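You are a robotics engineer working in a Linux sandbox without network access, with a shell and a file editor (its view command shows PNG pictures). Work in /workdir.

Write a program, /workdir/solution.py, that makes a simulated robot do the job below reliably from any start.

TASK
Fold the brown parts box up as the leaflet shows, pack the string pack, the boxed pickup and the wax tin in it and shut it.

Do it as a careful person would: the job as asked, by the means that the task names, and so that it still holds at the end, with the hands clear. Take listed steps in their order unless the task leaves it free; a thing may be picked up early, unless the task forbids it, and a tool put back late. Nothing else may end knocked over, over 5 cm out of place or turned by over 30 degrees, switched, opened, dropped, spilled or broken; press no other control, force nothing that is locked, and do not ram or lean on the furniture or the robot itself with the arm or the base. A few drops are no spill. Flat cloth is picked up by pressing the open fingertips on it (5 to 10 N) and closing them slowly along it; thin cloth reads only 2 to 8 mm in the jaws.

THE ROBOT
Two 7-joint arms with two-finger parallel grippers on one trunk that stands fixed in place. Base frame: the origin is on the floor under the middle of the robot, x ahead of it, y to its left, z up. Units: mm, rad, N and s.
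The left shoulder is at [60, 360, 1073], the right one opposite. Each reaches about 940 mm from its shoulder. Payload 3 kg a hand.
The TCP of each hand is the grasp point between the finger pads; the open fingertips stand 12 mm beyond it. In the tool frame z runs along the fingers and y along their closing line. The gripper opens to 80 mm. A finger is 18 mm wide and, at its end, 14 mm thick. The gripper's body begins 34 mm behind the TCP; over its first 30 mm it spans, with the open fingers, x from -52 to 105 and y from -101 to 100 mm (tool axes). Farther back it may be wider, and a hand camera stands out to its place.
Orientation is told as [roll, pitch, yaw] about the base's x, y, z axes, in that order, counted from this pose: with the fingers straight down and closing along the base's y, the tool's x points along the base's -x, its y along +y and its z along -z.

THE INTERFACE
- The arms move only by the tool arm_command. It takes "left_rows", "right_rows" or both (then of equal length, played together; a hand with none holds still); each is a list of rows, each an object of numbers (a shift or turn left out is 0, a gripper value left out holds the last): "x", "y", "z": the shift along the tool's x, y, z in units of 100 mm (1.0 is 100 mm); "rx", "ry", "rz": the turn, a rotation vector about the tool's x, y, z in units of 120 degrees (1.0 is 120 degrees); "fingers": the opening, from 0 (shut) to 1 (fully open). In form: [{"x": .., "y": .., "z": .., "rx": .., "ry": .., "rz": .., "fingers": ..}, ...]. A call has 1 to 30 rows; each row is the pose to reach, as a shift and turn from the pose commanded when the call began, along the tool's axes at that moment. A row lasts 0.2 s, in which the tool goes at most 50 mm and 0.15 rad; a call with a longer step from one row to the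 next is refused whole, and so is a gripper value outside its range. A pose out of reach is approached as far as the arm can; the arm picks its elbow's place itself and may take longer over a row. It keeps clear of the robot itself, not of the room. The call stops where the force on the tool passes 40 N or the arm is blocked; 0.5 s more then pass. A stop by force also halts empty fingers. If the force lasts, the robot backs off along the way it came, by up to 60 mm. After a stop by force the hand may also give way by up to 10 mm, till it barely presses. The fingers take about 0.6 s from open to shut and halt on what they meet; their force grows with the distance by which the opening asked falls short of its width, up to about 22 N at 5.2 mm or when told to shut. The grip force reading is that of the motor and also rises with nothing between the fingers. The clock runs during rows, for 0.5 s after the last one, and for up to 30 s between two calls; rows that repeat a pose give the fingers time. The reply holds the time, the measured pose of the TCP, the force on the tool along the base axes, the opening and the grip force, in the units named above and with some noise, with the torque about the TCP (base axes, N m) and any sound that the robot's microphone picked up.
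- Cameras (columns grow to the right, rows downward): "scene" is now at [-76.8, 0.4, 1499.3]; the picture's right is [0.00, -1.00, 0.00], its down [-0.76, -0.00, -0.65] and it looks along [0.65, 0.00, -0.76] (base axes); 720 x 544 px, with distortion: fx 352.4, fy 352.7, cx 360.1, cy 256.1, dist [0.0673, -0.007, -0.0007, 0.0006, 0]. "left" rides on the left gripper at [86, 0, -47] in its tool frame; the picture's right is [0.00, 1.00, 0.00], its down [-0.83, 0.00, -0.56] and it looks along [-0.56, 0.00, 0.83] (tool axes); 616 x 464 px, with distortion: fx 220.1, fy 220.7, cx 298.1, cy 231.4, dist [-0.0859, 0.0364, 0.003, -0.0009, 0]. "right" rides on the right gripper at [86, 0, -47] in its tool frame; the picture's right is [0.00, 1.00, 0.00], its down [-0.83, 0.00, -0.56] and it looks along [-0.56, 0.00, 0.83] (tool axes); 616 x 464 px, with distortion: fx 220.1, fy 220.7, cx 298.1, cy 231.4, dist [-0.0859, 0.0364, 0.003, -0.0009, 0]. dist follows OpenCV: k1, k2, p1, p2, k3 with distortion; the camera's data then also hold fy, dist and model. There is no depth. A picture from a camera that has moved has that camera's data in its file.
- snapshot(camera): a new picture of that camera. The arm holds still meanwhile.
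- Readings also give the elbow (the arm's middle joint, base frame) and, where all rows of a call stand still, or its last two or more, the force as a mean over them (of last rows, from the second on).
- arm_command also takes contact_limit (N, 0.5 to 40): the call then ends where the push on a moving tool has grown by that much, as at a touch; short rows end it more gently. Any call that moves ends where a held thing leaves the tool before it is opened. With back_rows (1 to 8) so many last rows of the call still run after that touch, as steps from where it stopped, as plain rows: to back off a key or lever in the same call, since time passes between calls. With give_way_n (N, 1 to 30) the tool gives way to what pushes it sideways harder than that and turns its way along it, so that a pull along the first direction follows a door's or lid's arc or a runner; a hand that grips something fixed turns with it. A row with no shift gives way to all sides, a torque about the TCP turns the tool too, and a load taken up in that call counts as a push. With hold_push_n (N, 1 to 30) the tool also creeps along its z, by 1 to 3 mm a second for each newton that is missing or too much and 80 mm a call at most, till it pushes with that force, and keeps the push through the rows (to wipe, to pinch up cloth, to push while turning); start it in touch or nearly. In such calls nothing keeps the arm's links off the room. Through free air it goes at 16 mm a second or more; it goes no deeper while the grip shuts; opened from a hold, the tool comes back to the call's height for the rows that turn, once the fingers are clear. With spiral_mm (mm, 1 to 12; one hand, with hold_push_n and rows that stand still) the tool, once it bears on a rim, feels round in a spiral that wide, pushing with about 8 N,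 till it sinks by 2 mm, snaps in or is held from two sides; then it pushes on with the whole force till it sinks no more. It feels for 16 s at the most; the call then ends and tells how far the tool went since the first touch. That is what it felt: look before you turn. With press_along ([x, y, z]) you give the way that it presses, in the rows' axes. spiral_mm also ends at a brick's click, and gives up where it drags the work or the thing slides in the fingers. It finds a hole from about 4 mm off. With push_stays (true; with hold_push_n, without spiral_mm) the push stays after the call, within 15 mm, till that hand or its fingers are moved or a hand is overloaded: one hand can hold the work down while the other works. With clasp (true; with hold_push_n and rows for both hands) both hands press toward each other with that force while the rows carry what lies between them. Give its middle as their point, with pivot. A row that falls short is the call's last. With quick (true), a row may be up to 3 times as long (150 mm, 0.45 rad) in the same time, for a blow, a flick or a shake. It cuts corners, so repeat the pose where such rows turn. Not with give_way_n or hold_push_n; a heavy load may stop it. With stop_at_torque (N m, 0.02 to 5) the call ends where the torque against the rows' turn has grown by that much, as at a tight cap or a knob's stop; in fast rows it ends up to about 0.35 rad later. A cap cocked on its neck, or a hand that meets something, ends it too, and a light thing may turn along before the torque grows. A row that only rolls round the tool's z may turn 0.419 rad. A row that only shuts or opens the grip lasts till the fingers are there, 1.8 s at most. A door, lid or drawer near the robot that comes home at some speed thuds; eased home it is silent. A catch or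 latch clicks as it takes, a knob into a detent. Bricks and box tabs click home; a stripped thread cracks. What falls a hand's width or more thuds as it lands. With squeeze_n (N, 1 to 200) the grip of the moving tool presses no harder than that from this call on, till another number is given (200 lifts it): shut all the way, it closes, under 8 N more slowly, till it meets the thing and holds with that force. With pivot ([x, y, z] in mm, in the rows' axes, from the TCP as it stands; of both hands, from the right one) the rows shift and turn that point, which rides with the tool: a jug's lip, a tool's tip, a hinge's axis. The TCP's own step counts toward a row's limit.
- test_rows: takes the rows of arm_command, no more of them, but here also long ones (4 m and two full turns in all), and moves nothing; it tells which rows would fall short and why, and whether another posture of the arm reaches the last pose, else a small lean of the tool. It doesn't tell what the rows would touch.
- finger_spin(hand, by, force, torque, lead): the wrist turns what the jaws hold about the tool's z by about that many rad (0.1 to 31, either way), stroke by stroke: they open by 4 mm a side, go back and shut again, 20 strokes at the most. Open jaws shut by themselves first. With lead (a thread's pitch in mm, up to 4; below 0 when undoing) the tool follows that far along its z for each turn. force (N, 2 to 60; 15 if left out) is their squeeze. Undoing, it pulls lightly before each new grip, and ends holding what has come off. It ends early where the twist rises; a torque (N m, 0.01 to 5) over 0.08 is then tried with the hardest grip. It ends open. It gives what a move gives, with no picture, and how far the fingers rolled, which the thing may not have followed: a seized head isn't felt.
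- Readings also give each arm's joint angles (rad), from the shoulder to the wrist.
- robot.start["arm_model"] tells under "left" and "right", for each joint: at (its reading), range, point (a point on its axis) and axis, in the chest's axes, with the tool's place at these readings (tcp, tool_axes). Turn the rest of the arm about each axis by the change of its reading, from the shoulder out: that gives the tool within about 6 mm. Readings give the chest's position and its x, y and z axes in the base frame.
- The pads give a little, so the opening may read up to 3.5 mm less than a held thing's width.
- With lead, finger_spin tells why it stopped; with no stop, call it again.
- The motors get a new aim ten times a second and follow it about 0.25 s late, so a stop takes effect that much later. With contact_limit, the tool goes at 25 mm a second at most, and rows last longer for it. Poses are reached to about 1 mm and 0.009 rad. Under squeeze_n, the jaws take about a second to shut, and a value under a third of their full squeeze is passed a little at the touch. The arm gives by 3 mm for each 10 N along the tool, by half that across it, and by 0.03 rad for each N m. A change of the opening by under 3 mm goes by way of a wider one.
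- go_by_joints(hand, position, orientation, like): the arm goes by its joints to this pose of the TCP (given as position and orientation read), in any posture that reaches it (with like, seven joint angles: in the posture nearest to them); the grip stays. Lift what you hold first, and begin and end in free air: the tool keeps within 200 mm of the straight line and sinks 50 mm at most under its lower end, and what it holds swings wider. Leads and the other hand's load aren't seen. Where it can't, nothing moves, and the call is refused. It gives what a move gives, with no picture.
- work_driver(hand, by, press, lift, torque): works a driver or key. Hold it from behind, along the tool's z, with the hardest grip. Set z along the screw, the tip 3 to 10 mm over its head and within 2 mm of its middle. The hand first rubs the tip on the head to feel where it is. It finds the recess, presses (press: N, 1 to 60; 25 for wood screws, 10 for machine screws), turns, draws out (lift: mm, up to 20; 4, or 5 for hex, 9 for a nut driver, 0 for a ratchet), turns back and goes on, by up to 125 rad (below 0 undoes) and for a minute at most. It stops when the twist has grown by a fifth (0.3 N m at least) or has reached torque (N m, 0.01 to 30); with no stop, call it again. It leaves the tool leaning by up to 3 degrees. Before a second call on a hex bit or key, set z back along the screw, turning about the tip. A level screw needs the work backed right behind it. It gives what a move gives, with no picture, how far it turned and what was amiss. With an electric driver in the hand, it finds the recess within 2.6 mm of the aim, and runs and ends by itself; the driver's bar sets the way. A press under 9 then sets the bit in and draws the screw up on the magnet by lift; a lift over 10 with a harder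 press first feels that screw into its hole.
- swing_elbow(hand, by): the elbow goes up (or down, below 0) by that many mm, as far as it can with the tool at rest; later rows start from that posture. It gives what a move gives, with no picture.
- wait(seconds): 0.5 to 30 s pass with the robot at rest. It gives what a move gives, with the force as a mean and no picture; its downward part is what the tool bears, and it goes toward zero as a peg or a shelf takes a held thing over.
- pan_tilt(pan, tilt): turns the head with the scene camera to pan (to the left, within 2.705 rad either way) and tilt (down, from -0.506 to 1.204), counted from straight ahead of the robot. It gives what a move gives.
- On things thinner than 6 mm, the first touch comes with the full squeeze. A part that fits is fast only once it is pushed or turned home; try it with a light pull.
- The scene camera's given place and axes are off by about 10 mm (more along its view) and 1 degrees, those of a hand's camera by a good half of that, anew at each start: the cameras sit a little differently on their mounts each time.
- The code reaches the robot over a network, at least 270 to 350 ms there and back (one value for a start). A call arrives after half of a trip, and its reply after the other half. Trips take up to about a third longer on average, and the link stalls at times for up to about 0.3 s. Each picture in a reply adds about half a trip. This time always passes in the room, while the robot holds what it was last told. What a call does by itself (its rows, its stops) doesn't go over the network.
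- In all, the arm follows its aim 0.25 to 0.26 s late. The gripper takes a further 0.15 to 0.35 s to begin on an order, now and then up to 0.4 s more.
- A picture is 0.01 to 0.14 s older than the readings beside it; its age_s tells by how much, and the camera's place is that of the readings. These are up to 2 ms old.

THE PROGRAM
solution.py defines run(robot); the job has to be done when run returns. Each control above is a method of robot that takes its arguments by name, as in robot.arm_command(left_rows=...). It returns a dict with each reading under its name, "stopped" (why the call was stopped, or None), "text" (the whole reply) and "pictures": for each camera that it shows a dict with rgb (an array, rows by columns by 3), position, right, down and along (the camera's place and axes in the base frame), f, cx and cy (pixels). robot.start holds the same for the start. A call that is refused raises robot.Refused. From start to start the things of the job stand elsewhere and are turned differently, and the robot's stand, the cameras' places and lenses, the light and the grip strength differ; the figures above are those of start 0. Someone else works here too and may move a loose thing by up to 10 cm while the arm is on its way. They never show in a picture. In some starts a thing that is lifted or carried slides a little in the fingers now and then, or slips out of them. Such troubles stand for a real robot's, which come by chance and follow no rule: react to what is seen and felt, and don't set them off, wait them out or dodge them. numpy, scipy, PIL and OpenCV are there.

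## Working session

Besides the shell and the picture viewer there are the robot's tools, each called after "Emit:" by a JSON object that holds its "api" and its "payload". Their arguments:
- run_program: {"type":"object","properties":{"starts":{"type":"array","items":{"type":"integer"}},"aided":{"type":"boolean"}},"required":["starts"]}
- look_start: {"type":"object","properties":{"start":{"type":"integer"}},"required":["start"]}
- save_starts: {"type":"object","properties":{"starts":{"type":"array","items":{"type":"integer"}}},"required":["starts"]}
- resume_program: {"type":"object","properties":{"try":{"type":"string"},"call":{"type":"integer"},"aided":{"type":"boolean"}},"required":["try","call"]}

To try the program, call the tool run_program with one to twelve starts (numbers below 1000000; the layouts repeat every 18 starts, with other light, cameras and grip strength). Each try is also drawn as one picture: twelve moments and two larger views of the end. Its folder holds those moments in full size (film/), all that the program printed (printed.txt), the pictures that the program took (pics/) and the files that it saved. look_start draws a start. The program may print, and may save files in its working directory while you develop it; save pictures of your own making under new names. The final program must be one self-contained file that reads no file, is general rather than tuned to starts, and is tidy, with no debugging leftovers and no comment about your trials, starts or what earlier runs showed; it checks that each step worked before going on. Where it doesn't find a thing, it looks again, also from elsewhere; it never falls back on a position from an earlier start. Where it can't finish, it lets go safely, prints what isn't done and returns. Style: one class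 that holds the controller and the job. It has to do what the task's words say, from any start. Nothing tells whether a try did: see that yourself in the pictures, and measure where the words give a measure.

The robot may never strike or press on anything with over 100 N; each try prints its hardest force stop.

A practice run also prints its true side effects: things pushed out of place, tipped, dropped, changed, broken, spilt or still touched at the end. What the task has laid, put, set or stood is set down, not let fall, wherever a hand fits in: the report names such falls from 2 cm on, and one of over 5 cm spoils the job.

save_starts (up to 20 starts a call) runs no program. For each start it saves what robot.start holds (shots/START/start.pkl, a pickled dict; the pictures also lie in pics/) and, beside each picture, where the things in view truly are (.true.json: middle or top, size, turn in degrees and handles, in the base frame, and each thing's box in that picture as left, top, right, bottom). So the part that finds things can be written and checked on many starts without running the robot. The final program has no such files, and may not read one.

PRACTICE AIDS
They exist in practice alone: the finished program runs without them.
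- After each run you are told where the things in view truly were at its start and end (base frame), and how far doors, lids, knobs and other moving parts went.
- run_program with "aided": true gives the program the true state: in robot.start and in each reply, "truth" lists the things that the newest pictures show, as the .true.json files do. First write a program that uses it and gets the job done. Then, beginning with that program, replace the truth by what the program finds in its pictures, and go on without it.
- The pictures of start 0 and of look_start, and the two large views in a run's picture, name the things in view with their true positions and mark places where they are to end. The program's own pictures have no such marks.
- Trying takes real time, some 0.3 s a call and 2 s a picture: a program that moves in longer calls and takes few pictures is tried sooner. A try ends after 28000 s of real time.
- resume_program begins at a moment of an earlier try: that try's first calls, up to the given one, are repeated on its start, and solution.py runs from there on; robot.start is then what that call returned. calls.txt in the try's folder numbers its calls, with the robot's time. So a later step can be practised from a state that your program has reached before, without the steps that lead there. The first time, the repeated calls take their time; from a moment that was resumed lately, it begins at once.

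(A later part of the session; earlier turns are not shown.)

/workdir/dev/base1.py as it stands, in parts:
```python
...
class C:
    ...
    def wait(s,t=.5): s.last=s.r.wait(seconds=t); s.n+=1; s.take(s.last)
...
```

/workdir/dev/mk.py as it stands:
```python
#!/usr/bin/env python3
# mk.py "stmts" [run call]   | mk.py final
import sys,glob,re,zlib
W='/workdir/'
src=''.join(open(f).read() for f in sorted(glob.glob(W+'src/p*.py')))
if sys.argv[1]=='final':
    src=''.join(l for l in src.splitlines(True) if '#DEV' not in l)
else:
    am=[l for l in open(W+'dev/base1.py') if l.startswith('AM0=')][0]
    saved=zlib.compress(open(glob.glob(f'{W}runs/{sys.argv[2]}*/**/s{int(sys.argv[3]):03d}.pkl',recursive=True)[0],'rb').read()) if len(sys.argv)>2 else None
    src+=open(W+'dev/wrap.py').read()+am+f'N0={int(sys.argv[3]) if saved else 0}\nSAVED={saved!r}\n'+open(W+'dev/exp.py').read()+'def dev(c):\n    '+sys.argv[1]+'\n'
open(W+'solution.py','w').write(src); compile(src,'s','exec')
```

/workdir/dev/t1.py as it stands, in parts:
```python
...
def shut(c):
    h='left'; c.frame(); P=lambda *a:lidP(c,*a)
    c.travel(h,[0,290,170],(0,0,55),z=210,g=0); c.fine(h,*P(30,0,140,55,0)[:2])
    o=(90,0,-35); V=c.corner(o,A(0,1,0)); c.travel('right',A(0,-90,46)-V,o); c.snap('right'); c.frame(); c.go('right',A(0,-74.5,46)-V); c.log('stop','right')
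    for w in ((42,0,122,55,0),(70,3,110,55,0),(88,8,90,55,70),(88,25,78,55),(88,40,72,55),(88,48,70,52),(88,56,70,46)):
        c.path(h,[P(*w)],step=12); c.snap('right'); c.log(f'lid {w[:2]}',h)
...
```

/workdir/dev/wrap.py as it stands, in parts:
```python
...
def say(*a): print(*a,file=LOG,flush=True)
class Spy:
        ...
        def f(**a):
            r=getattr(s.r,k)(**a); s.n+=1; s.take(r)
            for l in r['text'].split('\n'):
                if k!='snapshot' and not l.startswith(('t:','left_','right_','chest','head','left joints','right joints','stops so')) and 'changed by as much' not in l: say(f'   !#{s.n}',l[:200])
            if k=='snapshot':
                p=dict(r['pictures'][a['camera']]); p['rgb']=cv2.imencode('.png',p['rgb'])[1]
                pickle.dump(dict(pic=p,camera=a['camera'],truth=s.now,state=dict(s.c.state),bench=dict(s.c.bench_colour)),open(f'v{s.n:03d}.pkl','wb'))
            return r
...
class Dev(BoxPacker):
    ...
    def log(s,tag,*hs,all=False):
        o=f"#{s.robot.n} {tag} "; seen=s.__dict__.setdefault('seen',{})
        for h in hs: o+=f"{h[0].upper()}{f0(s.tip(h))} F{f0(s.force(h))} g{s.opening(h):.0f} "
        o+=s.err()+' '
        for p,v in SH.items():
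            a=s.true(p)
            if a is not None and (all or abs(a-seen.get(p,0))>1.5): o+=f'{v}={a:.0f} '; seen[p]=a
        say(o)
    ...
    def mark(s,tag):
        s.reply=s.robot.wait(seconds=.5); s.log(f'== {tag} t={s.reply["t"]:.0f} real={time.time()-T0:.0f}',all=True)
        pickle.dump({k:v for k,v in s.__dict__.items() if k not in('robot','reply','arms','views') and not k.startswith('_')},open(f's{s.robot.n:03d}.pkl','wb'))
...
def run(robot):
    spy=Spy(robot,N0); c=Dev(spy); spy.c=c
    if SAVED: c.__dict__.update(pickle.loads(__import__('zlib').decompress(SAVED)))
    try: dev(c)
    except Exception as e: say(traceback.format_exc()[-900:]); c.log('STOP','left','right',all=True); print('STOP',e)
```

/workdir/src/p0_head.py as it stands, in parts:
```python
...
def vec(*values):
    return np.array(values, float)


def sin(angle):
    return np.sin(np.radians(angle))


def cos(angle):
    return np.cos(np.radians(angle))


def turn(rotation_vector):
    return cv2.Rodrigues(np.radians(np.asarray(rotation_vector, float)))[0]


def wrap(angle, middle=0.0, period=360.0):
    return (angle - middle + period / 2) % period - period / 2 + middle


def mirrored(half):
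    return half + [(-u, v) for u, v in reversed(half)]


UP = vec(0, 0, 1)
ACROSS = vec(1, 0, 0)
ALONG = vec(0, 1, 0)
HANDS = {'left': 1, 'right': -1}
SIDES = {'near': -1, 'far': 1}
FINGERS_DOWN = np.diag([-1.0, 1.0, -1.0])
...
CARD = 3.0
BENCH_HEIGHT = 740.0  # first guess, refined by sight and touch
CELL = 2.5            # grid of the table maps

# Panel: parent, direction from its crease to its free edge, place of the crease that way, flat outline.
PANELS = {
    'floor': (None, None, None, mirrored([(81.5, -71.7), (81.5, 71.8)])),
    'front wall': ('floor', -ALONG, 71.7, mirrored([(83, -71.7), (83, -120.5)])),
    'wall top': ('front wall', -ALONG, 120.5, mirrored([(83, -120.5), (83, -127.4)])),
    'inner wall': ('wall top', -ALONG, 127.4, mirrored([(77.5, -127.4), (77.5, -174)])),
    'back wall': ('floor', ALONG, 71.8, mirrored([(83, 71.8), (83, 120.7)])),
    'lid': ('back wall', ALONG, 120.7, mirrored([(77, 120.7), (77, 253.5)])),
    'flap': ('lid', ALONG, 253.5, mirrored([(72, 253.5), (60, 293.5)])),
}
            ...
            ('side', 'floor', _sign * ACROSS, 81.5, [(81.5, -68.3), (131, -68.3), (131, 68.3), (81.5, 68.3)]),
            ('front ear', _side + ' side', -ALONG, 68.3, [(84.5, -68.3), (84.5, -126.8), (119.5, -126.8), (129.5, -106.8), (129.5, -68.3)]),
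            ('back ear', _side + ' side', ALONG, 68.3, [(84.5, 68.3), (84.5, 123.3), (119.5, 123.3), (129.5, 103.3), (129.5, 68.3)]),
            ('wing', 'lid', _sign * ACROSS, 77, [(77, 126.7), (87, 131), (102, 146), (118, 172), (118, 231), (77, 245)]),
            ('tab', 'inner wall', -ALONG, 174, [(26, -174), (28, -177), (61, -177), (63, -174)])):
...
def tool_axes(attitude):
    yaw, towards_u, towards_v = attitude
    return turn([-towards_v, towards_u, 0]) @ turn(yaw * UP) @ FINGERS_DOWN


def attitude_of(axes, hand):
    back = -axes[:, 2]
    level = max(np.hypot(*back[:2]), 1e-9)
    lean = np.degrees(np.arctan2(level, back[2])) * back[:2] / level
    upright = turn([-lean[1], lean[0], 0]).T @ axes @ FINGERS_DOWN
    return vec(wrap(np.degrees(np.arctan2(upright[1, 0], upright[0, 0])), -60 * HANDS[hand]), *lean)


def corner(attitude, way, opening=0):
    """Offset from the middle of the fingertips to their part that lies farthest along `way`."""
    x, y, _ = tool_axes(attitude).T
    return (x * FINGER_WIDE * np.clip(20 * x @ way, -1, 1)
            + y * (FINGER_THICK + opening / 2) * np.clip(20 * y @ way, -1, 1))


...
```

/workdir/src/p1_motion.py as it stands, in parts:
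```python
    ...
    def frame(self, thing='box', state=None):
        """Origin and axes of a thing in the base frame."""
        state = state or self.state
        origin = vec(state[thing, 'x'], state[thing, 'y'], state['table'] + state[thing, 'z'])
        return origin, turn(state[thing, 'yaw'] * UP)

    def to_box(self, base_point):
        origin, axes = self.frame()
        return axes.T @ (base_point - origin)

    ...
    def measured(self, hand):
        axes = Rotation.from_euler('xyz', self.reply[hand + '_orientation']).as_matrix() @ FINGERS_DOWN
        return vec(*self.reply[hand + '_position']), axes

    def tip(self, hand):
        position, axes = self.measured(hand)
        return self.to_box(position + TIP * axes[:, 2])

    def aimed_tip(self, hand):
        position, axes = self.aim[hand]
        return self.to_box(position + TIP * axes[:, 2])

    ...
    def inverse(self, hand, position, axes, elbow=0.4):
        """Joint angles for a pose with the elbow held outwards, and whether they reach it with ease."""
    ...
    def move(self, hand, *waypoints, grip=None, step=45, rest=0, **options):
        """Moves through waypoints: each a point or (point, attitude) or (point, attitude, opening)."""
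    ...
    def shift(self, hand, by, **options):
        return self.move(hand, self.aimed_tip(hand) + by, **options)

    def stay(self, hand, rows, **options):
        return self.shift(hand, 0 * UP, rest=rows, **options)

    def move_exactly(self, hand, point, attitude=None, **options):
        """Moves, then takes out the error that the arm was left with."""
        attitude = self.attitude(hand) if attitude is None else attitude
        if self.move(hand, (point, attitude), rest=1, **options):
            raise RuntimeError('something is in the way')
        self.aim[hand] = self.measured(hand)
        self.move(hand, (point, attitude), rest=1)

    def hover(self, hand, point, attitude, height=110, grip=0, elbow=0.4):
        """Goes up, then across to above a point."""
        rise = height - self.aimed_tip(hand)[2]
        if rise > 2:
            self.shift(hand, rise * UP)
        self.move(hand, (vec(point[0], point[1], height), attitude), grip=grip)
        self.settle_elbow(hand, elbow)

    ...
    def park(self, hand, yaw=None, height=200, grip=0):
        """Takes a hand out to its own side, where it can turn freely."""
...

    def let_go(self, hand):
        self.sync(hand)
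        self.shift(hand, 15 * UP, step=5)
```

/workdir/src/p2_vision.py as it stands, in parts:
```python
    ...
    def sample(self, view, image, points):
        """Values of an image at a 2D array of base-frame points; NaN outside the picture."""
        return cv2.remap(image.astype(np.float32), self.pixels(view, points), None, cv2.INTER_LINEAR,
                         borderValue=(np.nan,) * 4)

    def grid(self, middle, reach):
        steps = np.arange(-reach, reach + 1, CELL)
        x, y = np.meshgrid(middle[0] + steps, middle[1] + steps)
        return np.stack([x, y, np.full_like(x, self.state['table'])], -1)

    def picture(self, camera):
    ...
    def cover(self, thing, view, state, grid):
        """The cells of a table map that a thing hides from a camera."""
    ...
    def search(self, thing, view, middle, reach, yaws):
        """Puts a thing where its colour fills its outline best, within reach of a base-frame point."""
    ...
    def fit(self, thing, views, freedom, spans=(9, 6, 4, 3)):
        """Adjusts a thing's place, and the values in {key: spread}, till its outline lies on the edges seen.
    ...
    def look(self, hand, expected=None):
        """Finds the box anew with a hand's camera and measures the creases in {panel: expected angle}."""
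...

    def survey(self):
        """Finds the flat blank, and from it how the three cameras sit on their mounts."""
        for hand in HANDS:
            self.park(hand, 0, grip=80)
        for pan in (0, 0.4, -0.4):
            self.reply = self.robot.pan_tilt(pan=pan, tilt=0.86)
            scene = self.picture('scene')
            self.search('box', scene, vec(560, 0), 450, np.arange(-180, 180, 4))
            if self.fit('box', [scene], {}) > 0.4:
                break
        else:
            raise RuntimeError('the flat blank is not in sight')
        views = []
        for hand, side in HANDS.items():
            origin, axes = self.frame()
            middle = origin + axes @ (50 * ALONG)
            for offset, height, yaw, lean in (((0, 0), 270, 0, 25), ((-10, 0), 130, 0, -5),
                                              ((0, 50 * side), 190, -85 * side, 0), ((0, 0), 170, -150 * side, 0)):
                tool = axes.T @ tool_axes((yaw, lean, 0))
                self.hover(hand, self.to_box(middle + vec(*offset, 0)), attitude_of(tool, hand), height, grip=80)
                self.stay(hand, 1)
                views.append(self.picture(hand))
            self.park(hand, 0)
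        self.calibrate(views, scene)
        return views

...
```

```bash
cd /workdir/src; python3 - <<'E'
s=open('p0_head.py').read()
s=s.replace("mirrored([(77.5, -127.4), (77.5, -174)])","mirrored([(79, -127.4), (76, -174)])")
s=s.replace("(84.5, -126.8), (119.5, -126.8), (129.5, -106.8), (129.5, -68.3)","(84.5, -127.5), (119, -127.5), (129, -107), (129, -68.3)").replace("(84.5, 123.3), (119.5, 123.3), (129.5, 103.3), (129.5, 68.3)","(84.5, 125.5), (119, 125.5), (129, 105), (129, 68.3)")
s=s.replace("[(77, 126.7), (87, 131), (102, 146), (118, 172), (118, 231), (77, 245)]","[(77, 126), (88, 130), (103, 145), (118, 172), (118, 232), (77, 247)]")
s=s.replace("[(77, 120.7), (77, 253.5)]","[(78.5, 120.7), (78.5, 253.5)]").replace("[(72, 253.5), (60, 293.5)]","[(73, 253.5), (60.5, 294)]")
s=s.replace("SIDES = {","SHOULDER_REACH = 770  # level distance at which an upright hand still moves with ease\nSIDES = {") if 0 else s
open('p0_head.py','w').write(s)
s=open('p2_vision.py').read()
s=s[:s.index("    def survey(self):")]+'''    def find_blank(self):
        for pan in (0, 0.4, -0.4):
            self.reply = self.robot.pan_tilt(pan=pan, tilt=0.86)
            self.reply = self.robot.wait(seconds=0.5)
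            view = self.picture('scene')
            self.search('box', view, vec(560, 0), 450, np.arange(-180, 180, 4))
            if self.fit('box', [view], {}) > 0.4:
                return view
        raise RuntimeError('the flat blank is not in sight')

    def view_from(self, hand, spot, height, yaw=0, lean=0):
        """A picture from above a base-frame spot, or from as near to it as the arm gets."""
        tool = tool_axes((yaw, lean * cos(yaw), lean * sin(yaw)))
        shoulder = vec(*self.arms[hand]['point'][0][:2], self.state['table'] + height)
        spot = vec(*spot[:2], shoulder[2])
        for _ in range(15):
            if self.inverse(hand, spot, tool)[1]:
                break
            spot += 0.04 * (shoulder - spot) * np.sign(np.linalg.norm(spot - shoulder) - 500)
        self.hover(hand, self.to_box(spot), attitude_of(self.frame()[1].T @ tool, hand), height, grip=80)
        self.stay(hand, 1)
        return self.picture(hand)

    def survey(self):
        """Finds the flat blank, and from it the table's height and how the cameras sit on their mounts."""
        for hand in HANDS:
            self.park(hand, 0, grip=80)
        self.find_blank()
        views = []
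        for hand, side in HANDS.items():
            for offset, height, yaw, lean in (((20, 60 * side), 280, 0, 22), ((0, 50 * side), 170, -85 * side, 0),
                                              ((0, 0), 110, -150 * side, 0), ((-30, 0), 80, 0, 0)):
                origin, axes = self.frame()
                views.append(self.view_from(hand, origin + axes @ (50 * ALONG) + vec(*offset, 0), height, yaw, lean))
                if lean:
                    self.search('box', views[-1], origin, 150, self.state['box', 'yaw'] + np.arange(-48, 49, 2))
            if hand == 'left':
                self.state['table'] += self.touch(hand, -20)[2] - CARD
                self.let_go(hand)
            self.park(hand, 0)
        mounts = {(hand, i): spread for hand in HANDS for i, spread in enumerate((5, 5, 12, 0.7, 0.7, 0.7))}
        self.fit('box', views, mounts, spans=(18, 14, 10, 6, 4, 3))
        shares = [self.fit('box', [view], FIXED, spans=(3,)) for view in views]
        self.log(f'survey {np.round(shares, 2).tolist()} {self.state["table"]:.2f}')  #DEV
        if min(shares) < 0.45:
            self.state.update(dict.fromkeys(mounts, 0.0))
            raise RuntimeError('the pictures of the blank do not agree')
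        head = {('scene', i): spread for i, spread in enumerate((10, 10, 25, 1, 1, 1))}
        self.fit('box', [self.picture('scene')], {**FIXED, **head}, spans=(16, 12, 8, 5, 3))

'''
open('p2_vision.py','w').write(s)
s=open('p0_head.py').read()
s=s.replace("CELL = 2.5            # grid of the table maps\n","CELL = 2.5            # grid of the table maps\nFIXED = {('box', key): 1e-3 for key in ('x', 'y', 'yaw')}\n")
open('p0_head.py','w').write(s)
s=open('p1_motion.py').read()
s=s.replace("    def let_go(self, hand):",'''    def touch(self, hand, lowest, force=3):
        """Lowers the hand till it meets something, and tells where."""
        point = self.aimed_tip(hand)
        if not self.move(hand, vec(point[0], point[1], lowest), contact_limit=force, step=2):
            raise RuntimeError('nothing was felt under the fingers')
        return self.tip(hand)

    def let_go(self, hand):''')
open('p1_motion.py','w').write(s)
E
cat > p3_fold.py <<'E'
    # ---------------------------------------------------------------- ways of working the card

    def approach(self, hand, point, attitude, **options):
        """Goes over a point of the box, looks whether the box is still there, and goes down."""
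        for _ in range(3):
            self.hover(hand, point, attitude, **options)
            self.look(hand)
            if np.linalg.norm((self.aimed_tip(hand) - point)[:2]) < 8:
                break
        self.move(hand, (vec(point[0], point[1], max(point[2], 75)), attitude))
        self.move_exactly(hand, point, contact_limit=8, step=5)

    def hold(self, hand, u, v, attitude, force=25, **options):
        """Presses the blank onto the table and keeps it so."""
        self.approach(hand, vec(u, v, 14), attitude, **options)
        self.touch(hand, -3, 4)
        self.stay(hand, 6, hold_push_n=force, push_stays=True, press_along=-UP)

    def hinge(self, panel, place):
        """For a panel whose parent lies flat: a point of its crease, the way it folds, and its depth."""
        _, way, crease, outline = PANELS[panel]
        depth = max(way[:2] @ point for point in outline) - crease
        return way * crease + np.abs(np.cross(way, UP)) * place, -way, depth

    def lift_edge(self, hand, panel, place, attitude, **options):
        """Gets a flat panel off the table: a fingertip pushes on its cut edge and swings it up briskly."""
        hinge, inward, depth = self.hinge(panel, place)
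        start = hinge - inward * (depth + 5) - corner(attitude, inward - UP)
        for attempt in range(5):
            self.hover(hand, start, attitude, **options)
            self.look(hand, {panel: self.state[panel]})
            if self.state[panel] > 20:
                return
            self.move(hand, (start + 40 * UP, attitude))
            self.move_exactly(hand, start + 6 * UP, contact_limit=6, step=5)
            self.move(hand, start - 2 * UP, contact_limit=2, step=1.2)
            self.stay(hand, 9, hold_push_n=12 + attempt, press_along=inward)
            self.log('push', hand)  #DEV
            pressed, radius = self.aimed_tip(hand), depth - 3
            self.move(hand, *[pressed + radius * (inward * (1 - cos(a)) + UP * sin(a)) for a in range(13, 79, 13)])
            self.log('arc', hand)  #DEV
            self.shift(hand, 3 * UP - inward * (0.8 * radius + 8), step=12)
            self.state[panel] = 35
        raise RuntimeError(f'the {panel} does not come off the table')

    def crease(self, hand, panel, place, attitude, end_attitude, angle, strokes=1, dwell=8):
        """Slips a fingertip under a lifted panel and bends it far over, as card springs back by a third."""
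        hinge, inward, depth = self.hinge(panel, place)
        attitude, end_attitude, radius = vec(*attitude), vec(*end_attitude), 26

        def pushing(a):
            leaning = attitude + (end_attitude - attitude) * np.clip((a - 90) / 30, 0, 1)
            r = radius + (37 - radius) * np.clip((a - 90) / 60, 0, 1)
            point = hinge - inward * (r * cos(a) + 1.5 * sin(a)) + UP * (1.5 + r * sin(a) - 1.5 * cos(a))
            return point - corner(leaning, inward - UP), leaning

        foot = hinge - corner(attitude, inward - UP)
        start = foot - inward * (depth + 3)
        self.move(hand, (start + 55 * UP, attitude))
        self.move_exactly(hand, start + 4 * UP, contact_limit=8, step=5)
        raising = [foot - inward * (depth * cos(a) + 1.5 * sin(a)) + UP * max(4, depth * (sin(a) - 1) + radius)
                   for a in range(30, 91, 15)]
        self.move(hand, *raising, step=6)
        for _ in range(strokes):
            self.move(hand, *map(pushing, np.linspace(90, angle, 8)), step=6, rest=dwell)
            self.log('fold', hand)  #DEV
            self.move(hand, *map(pushing, np.linspace(angle, 70, 7)), step=12)
        self.move(hand, (hinge - 40 * inward + 70 * UP, attitude), step=15)

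    def fold_flat_panel(self, hand, panel, lift, press, angle, least, elbow=0.4, **options):
        """Lifts and creases a panel till it stands at `least` degrees by itself."""
        self.lift_edge(hand, panel, *lift, elbow=elbow)
        hinge, inward, _ = self.hinge(panel, press[0])
        for _ in range(3):
            self.crease(hand, panel, *press, angle, **options)
            self.move(hand, (hinge + 120 * UP, press[1]))
            self.look(hand, {panel: 0.66 * min(angle, 160) - 14})
            if self.state[panel] >= least:
                return
        raise RuntimeError(f'the {panel} does not stay up')

    # ---------------------------------------------------------------- the leaflet's steps

    def fold_near_side(self):
        self.hold('left', 50, 40, (0, 20, 18))
        self.fold_flat_panel('right', 'near side', (35, (0, 0, -12)), (-35, (0, 0, -18), (0, -10, -20)),
                             angle=150, least=65, strokes=2, dwell=4)

    def fold_far_side(self):
        self.park('left', -180)
        self.hold('right', -42, -20, (0, 0, -18))
        self.fold_flat_panel('left', 'far side', (-15, (-180, 0, 12)), (35, (-180, 0, 18), (-180, 10, 20)),
                             angle=150, least=65, strokes=2, dwell=4)

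    def obstacles(self, views, grid):
        """A table map of what is not bare table: things on it, its edges and what lies beyond them."""
        maps = []
        for view in views:
            colour = self.sample(view, cv2.GaussianBlur(view['colour'], (0, 0), 1.2), grid)
            slope = np.hypot(*np.gradient(colour[..., 2]))
            busy = ((slope > 0.04) | (np.abs(colour[..., :2]).max(-1) > 0.1)).astype(np.float32)
            busy[cv2.dilate(self.cover('box', view, self.state, grid), np.ones((9, 9), np.uint8)) > 0] = 0
            maps.append(np.where(np.isnan(slope), 1, busy))
        return np.min(maps, 0).astype(np.float32)

    def choose_workplace(self, views):
        """The place and turn for the blank where both arms work well and the table around it is free."""
        origin, yaw = self.frame()[0], self.state['box', 'yaw']
        middle, reach, size = vec(520, 25), 300, 400
        busy = self.obstacles(views, self.grid(middle, reach + size))
        patch = self.grid(vec(0, 0), size)
        places = self.grid(middle, reach)
        best = (np.inf,)
        for new_yaw in range(-8, 21, 4):
            u, v, _ = np.moveaxis(patch @ turn(new_yaw * UP), -1, 0)
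            blank = (np.abs(u) < np.interp(v, (-205, -200, -135, -128, 125, 240, 255, 320, 325),
                                           (-1, 80, 80, 131, 131, 120, 75, 60, -1)))
            fingers = (u > 0) & (u < 172) & (v > -130) & (v < 330)
            near_fingers = (u < 0) & (u > -150) & (v > -60) & (v < 230)
            room = (blank + 0.3 * fingers + 0.05 * near_fingers).astype(np.float32)
            cost = cv2.matchTemplate(busy, room, cv2.TM_CCORR) / 40 + ((new_yaw - 4) / 8) ** 2
            cost += ((places[..., 0] - middle[0]) / 90) ** 2 + ((places[..., 1] - middle[1]) / 35) ** 2
            cell = np.unravel_index(np.argmin(cost), cost.shape)
            best = min(best, (cost[cell], *places[cell][:2], new_yaw))
        return vec(*best[1:3], origin[2]), best[3] - yaw

    def square_up(self):
        """Takes the blank by its raised side and slides it in front of the robot."""
        views = [self.picture('scene'), self.view_from('right', vec(540, 0), 330, lean=25)]
        self.look('right', {'near side': 80})
        grip = vec(-82, 20, 22)
        self.approach('right', grip - 2 * ACROSS, (90, 0, 0), grip=40)
        place, swing = self.choose_workplace(views)
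        self.log(f'workplace {place} {swing + self.state["box", "yaw"]:.0f}')  #DEV
        self.stay('right', 5, grip=0)
        if not 0.5 < self.opening('right') < 6:
            raise RuntimeError('the near side is not between the fingers')
        self.move('right', (self.to_box(place) + turn(swing * UP) @ grip, (90 + swing, 0, 0)), step=15)
        self.stay('right', 3, grip=40)
        self.state.update({('box', 'x'): place[0], ('box', 'y'): place[1]})
        self.state['box', 'yaw'] += swing
        self.hover('right', (0, 0), (90, 0, 0), 150, grip=80)
        self.look('right', {'near side': 80})
        if np.linalg.norm(self.to_box(place)) > 20:
            raise RuntimeError('the blank did not come along')

    def fold_ear(self, hand, side, end):
        """Sweeps an ear inwards, low down and with the hand turning along so that it pushes squarely."""
        hinge = vec(81.5 * side, 68.3 * end, 14)

        def behind(angle, gap=0, rise=0):
            along, normal = vec(-side * sin(angle), end * cos(angle), 0), vec(side * cos(angle), end * sin(angle), 0)
            lean = 5 * np.clip((90 - angle) / 45, 0, 1) * normal[:2]
            return (hinge + along * (41 - angle / 48) + normal * (10 + gap) + rise * UP,
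                    vec(-end * (angle if side < 0 else 180 - angle), *lean))

        self.reach(hand, *behind(0, 24))
        self.move(hand, *map(behind, np.linspace(0, 145, 20)), step=12, rest=4)
        self.log('ear', hand)  #DEV
        self.move(hand, *map(behind, (128, 110, 92, 75)), behind(72, 3, 55), step=15)

    def pinch_back_ear(self, side):
        """Squeezes a back ear against its side, so that it stays square and cannot catch the back wall."""
        self.reach('left', vec(75 * side, 102, 12), (-90, 0, 0), grip=47)
        self.move('left', vec(75 * side, 40, 12), step=10)
        self.log('sweep', 'left')  #DEV
        self.move('left', (vec(71 * side, 40, 12), (-90, 0, 0), 27), (vec(76.5 * side, 40, 12), (-90, 0, 0), 13),
                  grip=47, step=1.4, rest=6)
        self.log('pinch', 'left')  #DEV
        self.move('left', vec(75 * side, 40, 12), grip=47, rest=3)
        self.move('left', vec(75 * side, 92, 12), vec(75 * side, 92, 70), step=15)

    def check_ears(self, hand, end, angle):
        ears = {f'{side} {end} ear': angle for side in SIDES}
        self.hover(hand, (0, 20 * HANDS[hand]), (-90 * HANDS[hand], 0, 0), grip=80)
        self.look(hand, {**ears, 'near side': 80, 'far side': 80})
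        if min(self.state[ear] for ear in ears) < 50:
            raise RuntimeError(f'a {end} ear still stands out')

    def fold_front_ears(self):
        self.hold('left', 0, 180, (-90, 0, 5), force=15, grip=80)
        for side in SIDES.values():
            self.fold_ear('right', side, -1)
        self.check_ears('right', 'front', 76)

    def fold_back_ears(self):
        self.hold('right', 0, -155, (90, 0, -5), force=20, grip=80)
        for side in SIDES.values():
            self.fold_ear('left', side, 1)
            self.pinch_back_ear(side)
        self.check_ears('left', 'back', 92)

    def on_inner_wall(self, front, inner, radius):
        """A point on the inner wall's outer face, for the angles of the front wall and of the bend above it."""
        return vec(0, -71.7 - 55.7 * cos(front) - radius * cos(front + inner) - 1.5 * sin(front + inner),
                   1.5 + 55.7 * sin(front) + radius * sin(front + inner) - 1.5 * cos(front + inner))

    def raise_front_wall(self):
        self.park('right', 90)
        self.hold('left', 0, 35, (-90, 0, 0))
        self.log('hold', 'left')  #DEV
        self.lift_edge('right', 'inner wall', 0, (90, 0, 0))
        attitude = (90, 0, -10)
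        edge = corner(attitude, ALONG - UP)
        self.move('right', (vec(0, -186, 50), attitude))
        self.move_exactly('right', vec(0, -186, 5), contact_limit=8, step=5)
        path = [vec(0, -167, 4), vec(0, -140, 6), self.on_inner_wall(8, 72, 8)]
        path += [self.on_inner_wall(angle, 62, 10) for angle in range(15, 86, 10)]
        self.move('right', *(path - edge), step=7, rest=3)
        self.log('front', 'right')  #DEV
        path = [self.on_inner_wall(60, 50, 10), self.on_inner_wall(35, 50, 10), vec(0, -150, 50), vec(0, -150, 110)]
        self.move('right', *(path - edge), step=12)
        self.look('right', {'front wall': 37, 'inner wall': 35})
        if self.state['front wall'] < 20:
            raise RuntimeError('the front wall did not come up')

    def roll_inner_wall(self):
        """Rolls the inner wall over the ears between the open fingers, and presses its tabs into their slots."""
        hand = 'right'
        self.park(hand, 0)
        self.hold('left', 0, 170, (-90, 0, 8), force=20, grip=80)
        attitude = (0, 0, -35)
        edge = corner(attitude, ALONG, 40)

        def straddling(front, angle, lean, outer):
            inner = self.on_inner_wall(front, 180 - front + angle, 30) + vec(0, 6.9, -5) * max(0, sin(angle))
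            opening = (inner[1] - outer) / cos(lean)
            return inner - vec(0, cos(lean), sin(lean)) * opening / 2, vec(0, 0, -lean), opening

        self.reach(hand, self.on_inner_wall(30, 40, 35) - edge, attitude, grip=40)
        self.move(hand, *[self.on_inner_wall(*at) - edge for at in ((50, 40, 35), (70, 48, 37), (78, 60, 42))], step=8)
        self.log('F', hand)  #DEV
        for at in ((-20, 35), (-10, 35), (0, 30)):
            self.move(hand, straddling(80, *at, -86), rest=2)
            self.log(f'roll {at}', hand)  #DEV
        for _ in range(4):
            point = self.aimed_tip(hand) - 2 * UP
            self.move(hand, *[point - 4 * ALONG, point + 4 * ALONG] * 5, point, step=4)
            self.log('dither', hand)  #DEV
        for at in ((20, 20, -80), (40, 10, -78), (55, 5, -77), (70, 0, -76), (80, 0, -75), (90, 0, -74)):
            self.move(hand, straddling(87, *at), rest=3)
            self.log(f'roll {at}', hand)  #DEV
        self.press_tabs_home()

    def press_tabs_home(self):
        """Squeezes the double wall so that the tabs are over the slots, then leans the palm on it and lets it sink."""
        hand, self.clicks = 'right', 0
        for _ in range(4):
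            self.stay(hand, 4, grip=14)
            self.move(hand, (vec(0, -68.3, 12), (0, 0, 0)), step=4, rest=1)
            self.stay(hand, 5, grip=0)
            self.log('pinched', hand)  #DEV
            self.stay(hand, 12, hold_push_n=30, give_way_n=3)
            self.log('palm', hand)  #DEV
            self.stay(hand, 14, grip=13, hold_push_n=30, give_way_n=3)
            self.log(f'open {self.clicks} {self.tip(hand)[2]:.1f}', hand)  #DEV
            if self.clicks >= 2:
                break
        else:
            raise RuntimeError('the tabs do not click into their slots')
        self.shift(hand, 12 * UP, grip=30, rest=3)
        self.state.update({panel: 90.0 for panel in PANELS if panel.endswith(('side', 'front ear'))})
        self.state.update({'front wall': 90.0, 'wall top': 88.0, 'inner wall': 92.0})
        self.hover(hand, (0, -80), (0, 0, 0), 150, grip=80)
        self.look(hand, {'front wall': 90})
        if self.state['front wall'] < 80:
            raise RuntimeError('the front wall sprang open again')

    def fold_near_wing(self):
        self.park('left', 0)
        self.hold('left', 52, 228, (0, 25, 18))
        self.fold_flat_panel('right', 'near wing', (205, (0, 0, -12)), (200, (0, 0, -12), (0, -5, -12)),
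                             angle=168, least=75)

    def fold_far_wing(self):
        self.park('left', -180)
        self.hold('right', -45, 203, (0, -5, -18))
        self.fold_flat_panel('left', 'far wing', (218, (-180, 0, 17)), (226, (-180, 0, 18), (-180, 8, 20)),
                             angle=168, least=75, elbow=0.75)

    def crease_flap(self):
        """Bends the flap only part of the way: its spring against the inner wall is what keeps the lid shut."""
        self.park('left', -90)
        self.hold('right', 0, 132, (90, 0, 0))
        self.fold_flat_panel('left', 'flap', (0, (-90, 0, 0)), (0, (-90, 0, 0), (-90, 0, 0)),
                             angle=93, least=35, dwell=2)

    def raise_back_wall(self):
        """Takes the tray by its front wall and tips it over onto its back wall and down again."""
        def tipped(angle):
            return (vec(0, 71.8 - 140.1 * cos(angle) + 20.5 * sin(angle), 2.5 + 140.1 * sin(angle) + 20.5 * cos(angle)),
                    vec(0, 0, angle))

        self.approach('left', vec(0, -68.3, 22), (0, 0, 0), grip=30)
        self.stay('left', 5, grip=0)
        self.move('left', *map(tipped, range(0, 91, 5)), step=15, rest=10)
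        self.log('tipped', 'left')  #DEV
        self.move('left', *map(tipped, range(90, -1, -6)), step=20)
        self.stay('left', 4, grip=30)
        self.hover('left', (0, -70), (0, 0, 0), 230, grip=80)
        self.look('left', {'back wall': 38})
        if self.state['back wall'] < 25:
            raise RuntimeError('the back wall did not stay up')

E
cat > p9_job.py <<'E'
    # ---------------------------------------------------------------- the job

    def clear_hands(self):
        """Takes both hands up and out to their sides, the higher one first."""
        for hand in sorted(HANDS, key=lambda hand: -self.tip(hand)[2]):
            if abs(self.measured(hand)[0][1]) < 390 or self.tip(hand)[2] < 150:
                self.let_go(hand)
                self.park(hand)

    def attempt(self, step):
        for tries_left in (2, 1, 0):
            try:
                step()
                break
            except RuntimeError as trouble:
                raise  #DEV
                if not tries_left:
                    raise
                print(f'{step.__name__}: {trouble}; trying again')
                self.clear_hands()
        self.clear_hands()
        self.mark(step.__name__)  #DEV

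    def steps(self):
        return [self.survey, self.fold_near_side, self.square_up, self.fold_far_side, self.fold_front_ears,
                self.fold_back_ears, self.raise_front_wall, self.roll_inner_wall, self.fold_near_wing,
                self.fold_far_wing, self.crease_flap, self.raise_back_wall]
E
cat > ../dev/exp.py <<'E'
def go(c,a=None,b=None):
    S=c.steps(); N=[s.__name__ for s in S]
    for s in S[N.index(a) if a else 0:N.index(b)+1 if b else None]: c.attempt(s)
E
python3 - <<'E'
s=open('/workdir/dev/wrap.py').read()
s=s.replace("say(traceback.format_exc()[-900:])","say('EXC',repr(e),[f'{f.name}:{f.lineno}' for f in traceback.extract_tb(e.__traceback__)][3:])")
open('/workdir/dev/wrap.py','w').write(s)
E
../dev/mk.py "go(c)"
```

```text
(no output)
```

Emit:
{"api": "run_program", "payload": {"starts": [2], "aided": true}}

```text
start 2: the program ran to its end; ended at 878 s after 417 calls; force stops 1, the hardest at 40 N; side effects: order lid is still touched; picture: runs/039_start2/film.png
truly, at the start (base frame, mm): brown parts box middle [503.0, -6.0, 741.0], turned 36.0 degrees; string pack middle [687.0, 217.0, 748.0], turned 100.0 degrees; brown parts box inside top [502.0, -4.0, 743.0], turned 36.0 degrees; boxed pickup middle [724.0, 99.0, 750.0], turned -169.0 degrees; wax tin middle [724.0, -10.0, 749.0], turned 163.0 degrees; brown parts box right lid wing middle [470.0, 205.0, 741.0], turned to 0.0 degrees (shut 90.0, open 0.0); brown parts box lid flap middle [344.0, 217.0, 741.0], turned to 0.0 degrees (shut 90.0, open 0.0); brown parts box lid middle [394.0, 146.0, 741.0], turned to -0.0 degrees (shut 90.0, open 0.0); brown parts box right back ear middle [533.0, 134.0, 741.0], turned to 0.0 degrees (shut 90.0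, open 0.0); brown parts box back wall middle [447.0, 73.0, 741.0], turned to -0.0 degrees (shut 90.0, open 0.0); brown parts box inner wall middle [592.0, -129.0, 741.0], turned to -0.0 degrees (shut 90.0, open 0.0); brown parts box left lid wing middle [315.0, 93.0, 741.0], turned to 0.0 degrees (shut 90.0, open 0.0); brown parts box wall top middle [576.0, -107.0, 741.0], turned to -0.0 degrees (shut 90.0, open 0.0); brown parts box front wall middle [559.0, -84.0, 741.0], turned to -0.0 degrees (shut 90.0, open 0.0); brown parts box right side middle [589.0, 56.0, 741.0], turned to -0.0 degrees (shut 90.0, open 0.0); brown parts box left front ear middle [474.0, -147.0, 741.0], turned to -0.0 degrees (shut 90.0, open 0.0)
truly, at the end (base frame, mm): brown parts box middle [492.0, 29.0, 742.0], turned 6.0 degrees; string pack middle [687.0, 217.0, 748.0], turned 100.0 degrees; brown parts box inside top [492.0, 31.0, 743.0], turned 6.0 degrees; boxed pickup middle [724.0, 99.0, 750.0], turned -169.0 degrees; wax tin middle [724.0, -10.0, 749.0], turned 163.0 degrees; brown parts box lid flap middle [463.0, 301.0, 742.0], turned to 0.3 degrees (shut 90.0, open 0.0); brown parts box back wall middle [482.0, 125.0, 742.0], turned to -0.0 degrees (shut 90.0, open 0.0); brown parts box lid middle [472.0, 215.0, 741.0], turned to 0.0 degrees (shut 90.0, open 0.0); brown parts box right back ear middle [539.0, 101.0, 766.0], turned to 92.1 degrees (shut 90.0, open 0.0); brown parts box left back ear middle [431.0, 89.0, 766.0], turned to 93.3 degrees (shut 90.0, open 0.0); brown parts box right lid wing middle [548.0, 226.0, 760.0], turned to 91.3 degrees (shut 90.0, open 0.0); brown parts box left lid wing middle [396.0, 210.0, 760.0], turned to 91.3 degrees (shut 90.0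, open 0.0); brown parts box right side middle [573.0, 37.0, 766.0], turned to 89.1 degrees (shut 90.0, open 0.0); brown parts box left side middle [410.0, 20.0, 766.0], turned to 89.1 degrees (shut 90.0, open 0.0); brown parts box inner wall middle [499.0, -35.0, 767.0], turned to 91.0 degrees (shut 90.0, open 0.0); brown parts box wall top middle [499.0, -39.0, 791.0], turned to 88.2 degrees (shut 90.0, open 0.0)
truly, parts that move: brown parts box right lid wing turns from 90 (shut) to 0 (open) degrees: 0 at the start, 0 to 164.7 on the way, 91.3 at the end; brown parts box lid flap turns from 90 (shut) to 0 (open) degrees: 0 at the start, 0 to 0.3 on the way, 0.3 at the end; brown parts box lid turns from 90 (shut) to 0 (open) degrees: -0 at the start, -0.2 to 1.4 on the way, 0 at the end; brown parts box right back ear turns from 90 (shut) to 0 (open) degrees: 0 at the start, -7.5 to 165.9 on the way, 92.1 at the end; brown parts box back wall turns from 90 (shut) to 0 (open) degrees: -0 at the start, -1.8 to 1.2 on the way, -0 at the end; brown parts box inner wall turns from 90 (shut) to 0 (open) degrees: -0 at the start, -0 to 122.5 on the way, 91 at the end; brown parts box left lid wing turns from 90 (shut) to 0 (open) degrees: 0 at the start, 0 to 165.1 on the way, 91.3 at the end; brown parts box wall top turns from 90 (shut) to 0 (open) degrees: -0 at the start, -0.2 to 89.8 on the way, 88.2 at the end
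STOP stopped in row 7 (left hand): the force on the tool passed its limit at 40 N (the readings are from after the stop); the commanded pose is now the measured one
```

```bash
cd /workdir; cat runs/039*/log.txt
```

```text
#48 survey [0.98, 0.93, 0.75, 0.82, 0.95, 0.91, 0.86, 0.84] 740.30 box[-1.3 2.0]y-0.2 
#50 == survey t=90 real=47 box[-1.3 2.0]y-0.2 Ns=0 Fs=0 NFe=-0 FBe=0 T=-0 I=-0 B=-0 Lid=0 Nw=-0 Fw=-0 Fl=-0 
#52 look l q=0.86  box[-1.4 2.1]y-0.3 
#60 look r q=0.76 Ns:0/0 box[-1.7 1.6]y-0.3 
#65 push R[-140 48 2] F[-13 -2 4] g0 box[-0.9 1.0]y-0.3 
#66 arc R[-102 47 49] F[-4 -1 4] g0 box[-0.9 1.0]y-0.3 Ns=78 
#70 look r q=0.76 Ns:36/37 box[-2.0 1.4]y-0.4 Ns=37 
#75 fold R[-62 -24 25] F[-9 -3 5] g0 box[1.2 -0.9]y2.1 Ns=140 NFe=-11 NBe=-11 
#77 fold R[-62 -23 26] F[-6 -1 3] g0 box[2.8 -2.1]y3.3 Ns=137 NFe=-5 NBe=-5 
#81 look r q=0.79 Ns:82/78 box[-1.0 2.6]y0.2 Ns=78 NFe=-1 NBe=-1 
#89 == fold_near_side t=166 real=100 box[-2.5 3.8]y0.2 Ns=77 Fs=1 NFe=-1 FBe=0 F=0 T=-0 I=-0 B=0 Lid=-0 Nw=-0 Fw=0 Fl=0 
#96 look r q=0.98 Ns:77/77 box[-0.6 2.2]y0.1 
#99 look r q=0.90  box[-1.9 2.1]y-0.1 
#102 workplace [490.   25.  740.3] 4 box[-1.9 2.1]y-0.1 
#108 look r q=0.97 Ns:78/78 box[-2.1 1.0]y-0.1 
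#113 == square_up t=208 real=125 box[-2.1 1.0]y-0.1 Ns=77 Fs=1 NFe=-1 NBe=-1 FBe=0 F=0 T=0 I=-0 B=-0 Lid=0 Nw=0 Fw=0 Fl=0 
#119 look r q=0.91  box[-1.5 1.4]y-0.2 
#126 look l q=0.68 Fs:2/1 box[-0.4 2.1]y-0.1 
#131 push L[138 -27 5] F[12 -1 0] g0 box[-1.4 2.2]y-0.1 Fs=4 
#132 arc L[99 -27 50] F[3 1 2] g0 box[-1.4 2.2]y-0.1 Fs=80 
#136 look l q=0.55 Fs:38/38 box[0.3 1.5]y-0.4 Fs=38 
#141 fold L[63 25 27] F[9 0 2] g0 box[-0.6 2.6]y0.8 Fs=138 FFe=-7 FBe=-7 
#143 fold L[63 24 28] F[9 2 1] g0 box[-0.6 2.6]y0.8 
#147 look l q=0.66 Fs:82/78 box[-0.7 1.3]y-0.4 Fs=78 FFe=-1 FBe=-1 
#155 == fold_far_side t=292 real=179 box[-1.7 1.4]y-0.4 Ns=77 Fs=78 NFe=-1 NBe=-1 FBe=-1 F=0 T=-0 I=-0 B=0 Lid=0 Nw=0 Fw=0 Fl=-0 
#157 look l q=0.93  box[-1.7 1.2]y-0.2 
#168 ear R[-53 -42 14] F[0 0 0] g0 box[-1.7 1.2]y-0.2 Ns=75 NFe=142 
#176 ear R[51 -43 14] F[-0 0 -0] g0 box[-1.7 1.2]y-0.2 Fs=75 NFe=76 FFe=143 
#181 look r q=0.63 NFe:76/76 FFe:76/76 Ns:76/75 Fs:76/74 box[-1.2 0.4]y-0.3 FFe=76 
#189 == fold_front_ears t=380 real=247 box[-1.2 0.4]y-0.3 Ns=75 Fs=74 NFe=76 NBe=-1 FBe=-1 F=0 T=-0 I=-0 B=-0 Lid=0 Nw=0 Fw=0 Fl=0 
#191 look r q=0.80  box[-1.3 -0.4]y-0.3 
#202 ear L[-50 43 14] F[-0 0 -1] g0 box[-0.2 0.5]y-0.3 Ns=78 NBe=143 
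#209 sweep L[-74 41 11] F[-0 1 1] g47 box[-0.2 0.5]y-0.3 Ns=74 NBe=140 
#210 pinch L[-76 40 12] F[0 -1 -1] g12 box[0.8 0.4]y-0.3 Ns=88 NBe=167 
#218 ear L[51 43 15] F[-0 -0 0] g0 box[-0.2 0.5]y-0.3 Ns=78 Fs=76 NBe=94 FBe=143 
#225 sweep L[74 40 13] F[-0 0 0] g48 box[-0.2 0.5]y-0.3 Fs=73 FBe=140 
#226 pinch L[76 39 12] F[0 0 0] g13 box[-0.2 0.5]y0.3 Fs=90 FBe=166 
#231 look l q=0.83 NBe:92/94 FBe:92/92 Ns:78/77 Fs:78/78 box[-0.6 1.8]y0.0 Fs=78 FBe=92 
#238 == fold_back_ears t=501 real=353 box[-1.6 1.9]y-0.6 Ns=77 Fs=77 NFe=76 NBe=94 FBe=92 F=0 T=-0 I=0 B=0 Lid=0 Nw=0 Fw=0 Fl=0 
#242 look l q=0.78  box[-1.2 1.5]y-0.4 
#247 hold L[2 34 2] F[-6 3 24] g0 box[-1.3 0.5]y-0.4 
#249 look r q=0.23 I:-0/0 box[-1.1 0.4]y-0.4 
#254 push R[0 -182 -0] F[-2 -11 2] g0 box[0.0 1.2]y-0.4 
#255 arc R[1 -143 47] F[0 -5 13] g0 box[0.1 2.2]y0.1 T=7 I=74 
#259 look r q=0.15 I:36/35 box[-0.7 0.6]y-0.4 T=3 I=35 
#263 front R[0 -78 64] F[-0 -2 4] g0 box[-0.7 0.6]y-0.4 Ns=73 Fs=73 NFe=85 FFe=85 F=76 T=11 I=62 
#265 look r q=0.23 F:36/37 I:40/35 box[-0.7 -1.7]y-0.4 NFe=76 FFe=76 F=37 T=3 I=35 
#272 == raise_front_wall t=567 real=409 box[-0.7 -1.7]y-0.4 Ns=74 Fs=74 NFe=76 NBe=94 FBe=92 F=37 T=3 I=35 B=0 Lid=-0 Nw=0 Fw=0 Fl=0 
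#277 look l q=0.94  box[-0.4 2.2]y-0.3 
#286 F R[0 -81 66] F[1 -0 1] g40 box[-0.4 2.2]y-0.3t1 Ns=72 NFe=86 FFe=86 F=80 T=7 I=48 
#287 roll (-20, 35) R[0 -70 58] F[-1 -1 4] g40 box[-0.4 2.2]y-0.3 NFe=91 FFe=91 F=87 I=54 
#288 roll (-10, 35) R[0 -69 53] F[-1 -1 7] g42 box[-0.4 2.2]y-0.3 Ns=74 NFe=94 FFe=93 T=10 I=63 
#289 roll (0, 30) R[0 -67 52] F[-1 1 12] g42 box[-0.4 2.2]y-0.3 NFe=96 FFe=96 I=68 
#290 dither R[0 -68 48] F[-0 -1 4] g41 box[-0.4 2.2]y-0.3 Ns=78 Fs=78 NFe=88 FFe=88 T=12 I=82 
#291 dither R[-0 -67 46] F[-1 1 4] g41 box[-0.4 2.2]y-0.3 I=87 
#292 dither R[-1 -67 43] F[-0 1 4] g41 box[-0.4 2.2]y-0.3 Ns=80 Fs=80 F=89 I=93 
#293 dither R[-1 -67 42] F[1 2 4] g41 box[-0.4 2.2]y-0.3 I=97 
#294 roll (20, 20, -80) R[-0 -61 42] F[0 1 5] g39 box[-0.4 2.2]y-0.3 I=100 
#295 roll (40, 10, -78) R[0 -59 40] F[-4 0 17] g33 box[-0.4 2.2]y-0.3 Ns=82 Fs=82 NFe=91 FFe=91 F=91 T=15 I=105 
#296 roll (55, 5, -77) R[1 -58 36] F[-1 7 17] g28 box[-0.4 2.2]y-0.3 Ns=84 NFe=89 FFe=89 T=22 I=109 
#297 roll (70, 0, -76) R[1 -60 32] F[-2 7 14] g23 box[-0.4 2.2]y-0.3 Ns=85 Fs=85 T=30 I=115 
#298 roll (80, 0, -75) R[1 -64 27] F[3 6 9] g14 box[-0.5 1.2]y-0.3 Ns=87 Fs=87 T=43 I=122 
#299 roll (90, 0, -74) R[1 -67 24] F[2 7 4] g9 box[-0.5 1.2]y-0.3 T=56 
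#302 pinched R[-1 -67 12] F[1 4 -0] g9 box[-0.5 1.2]y-0.3 T=58 B=-2 
#303 palm R[-1 -67 12] F[-2 -1 29] g9 box[-0.5 1.2]y-0.3 T=60 I=119 
#304 open 0 6.9 R[-2 -65 7] F[-1 0 28] g14 box[-0.5 1.2]y-0.3 T=69 I=105 B=-0 
#307 pinched R[-4 -68 8] F[0 6 1] g9 box[-0.6 0.2]y-0.3 I=111 
#308 palm R[-3 -68 7] F[-2 -1 32] g9 box[-0.6 0.2]y-0.3 
   !#309 heard: click, click
#309 open 2 4.9 R[-3 -68 5] F[-2 0 31] g13 box[-0.6 0.2]y-0.3 Ns=89 Fs=89 T=90 I=91 
#314 look r q=0.88 F:91/89 box[-0.8 1.3]y-0.1 
#322 == roll_inner_wall t=687 real=509 box[-0.8 1.3]y-0.1 Ns=89 Fs=89 NFe=90 NBe=93 FBe=92 F=89 T=88 I=91 B=-1 Lid=0 Nw=1 Fw=1 Fl=0 
#326 look l q=0.91  box[-1.6 -0.8]y-0.3 
#333 look r q=0.57 Nw:-1/1 box[-2.3 0.4]y-0.3 
#338 push R[-128 218 2] F[-13 -2 3] g0 box[-2.3 0.4]y-0.3 
#339 arc R[-94 219 41] F[-4 -2 4] g0 box[0.8 1.1]y-0.3 Nw=79 
#343 look r q=0.58 Nw:37/38 box[-1.5 0.8]y-0.3 Nw=38 
#348 fold R[-50 214 14] F[-3 0 3] g0 box[-0.6 -0.3]y0.2 Nw=165 
#352 look r q=0.79 Nw:92/91 box[-2.1 -0.0]y-0.0 Nw=91 
#359 == fold_near_wing t=761 real=557 box[-3.1 0.1]y0.0 Ns=89 Fs=89 NFe=90 NBe=93 FBe=92 F=89 T=88 I=91 B=-0 Lid=0 Nw=91 Fw=1 Fl=0 
#365 look r q=0.85  box[-1.5 1.1]y-0.2 
#373 look l q=0.74 Fw:2/1 box[-0.9 0.9]y-0.1 
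#378 push L[125 206 5] F[13 0 0] g0 box[-0.9 0.9]y-0.1 Fw=3 
#379 arc L[91 206 42] F[3 -1 2] g0 box[-0.9 0.9]y-0.1 Fw=83 
#383 look l q=0.73 Fw:40/41 box[-1.1 0.9]y-0.4 Fw=41 
#388 fold L[50 213 15] F[1 3 2] g0 box[-1.1 0.9]y-0.4 Fw=165 
#392 look l q=0.68 Fw:92/91 box[-0.9 -0.1]y-0.4 Fw=91 
#401 == fold_far_wing t=846 real=610 box[-0.9 -0.1]y-0.4 Ns=89 Fs=89 NFe=90 NBe=93 FBe=92 F=89 T=88 I=91 B=-0 Lid=0 Nw=91 Fw=91 Fl=0 
#405 look r q=0.87  box[-2.0 1.2]y-0.4 
#413 look l q=0.40 Fl:-0/0 box[-1.2 1.0]y-0.3 
   !#417 stopped in row 7 (left hand): the force on the tool passed its limit at 40 N (the readings are from after the stop); the commanded pose is now the measured one
EXC RuntimeError('stopped in row 7 (left hand): the force on the tool passed its limit at 40 N (the readings are from after the stop); the commanded pose is now the measured one') ['attempt:895', 'crease_flap:863', 'fold_flat_panel:650', 'lift_edge:614', 'move:256', 'play:224']
#417 STOP L[0 307 -0] F[0 0 0] g8 R[0 132 3] F[-1 -1 1] g0 box[-1.2 1.0]y-0.3 Ns=89 Fs=89 NBe=93 FBe=92 T=88 I=91 B=-0 Lid=0 Nw=91 Fw=91 Fl=0 
```

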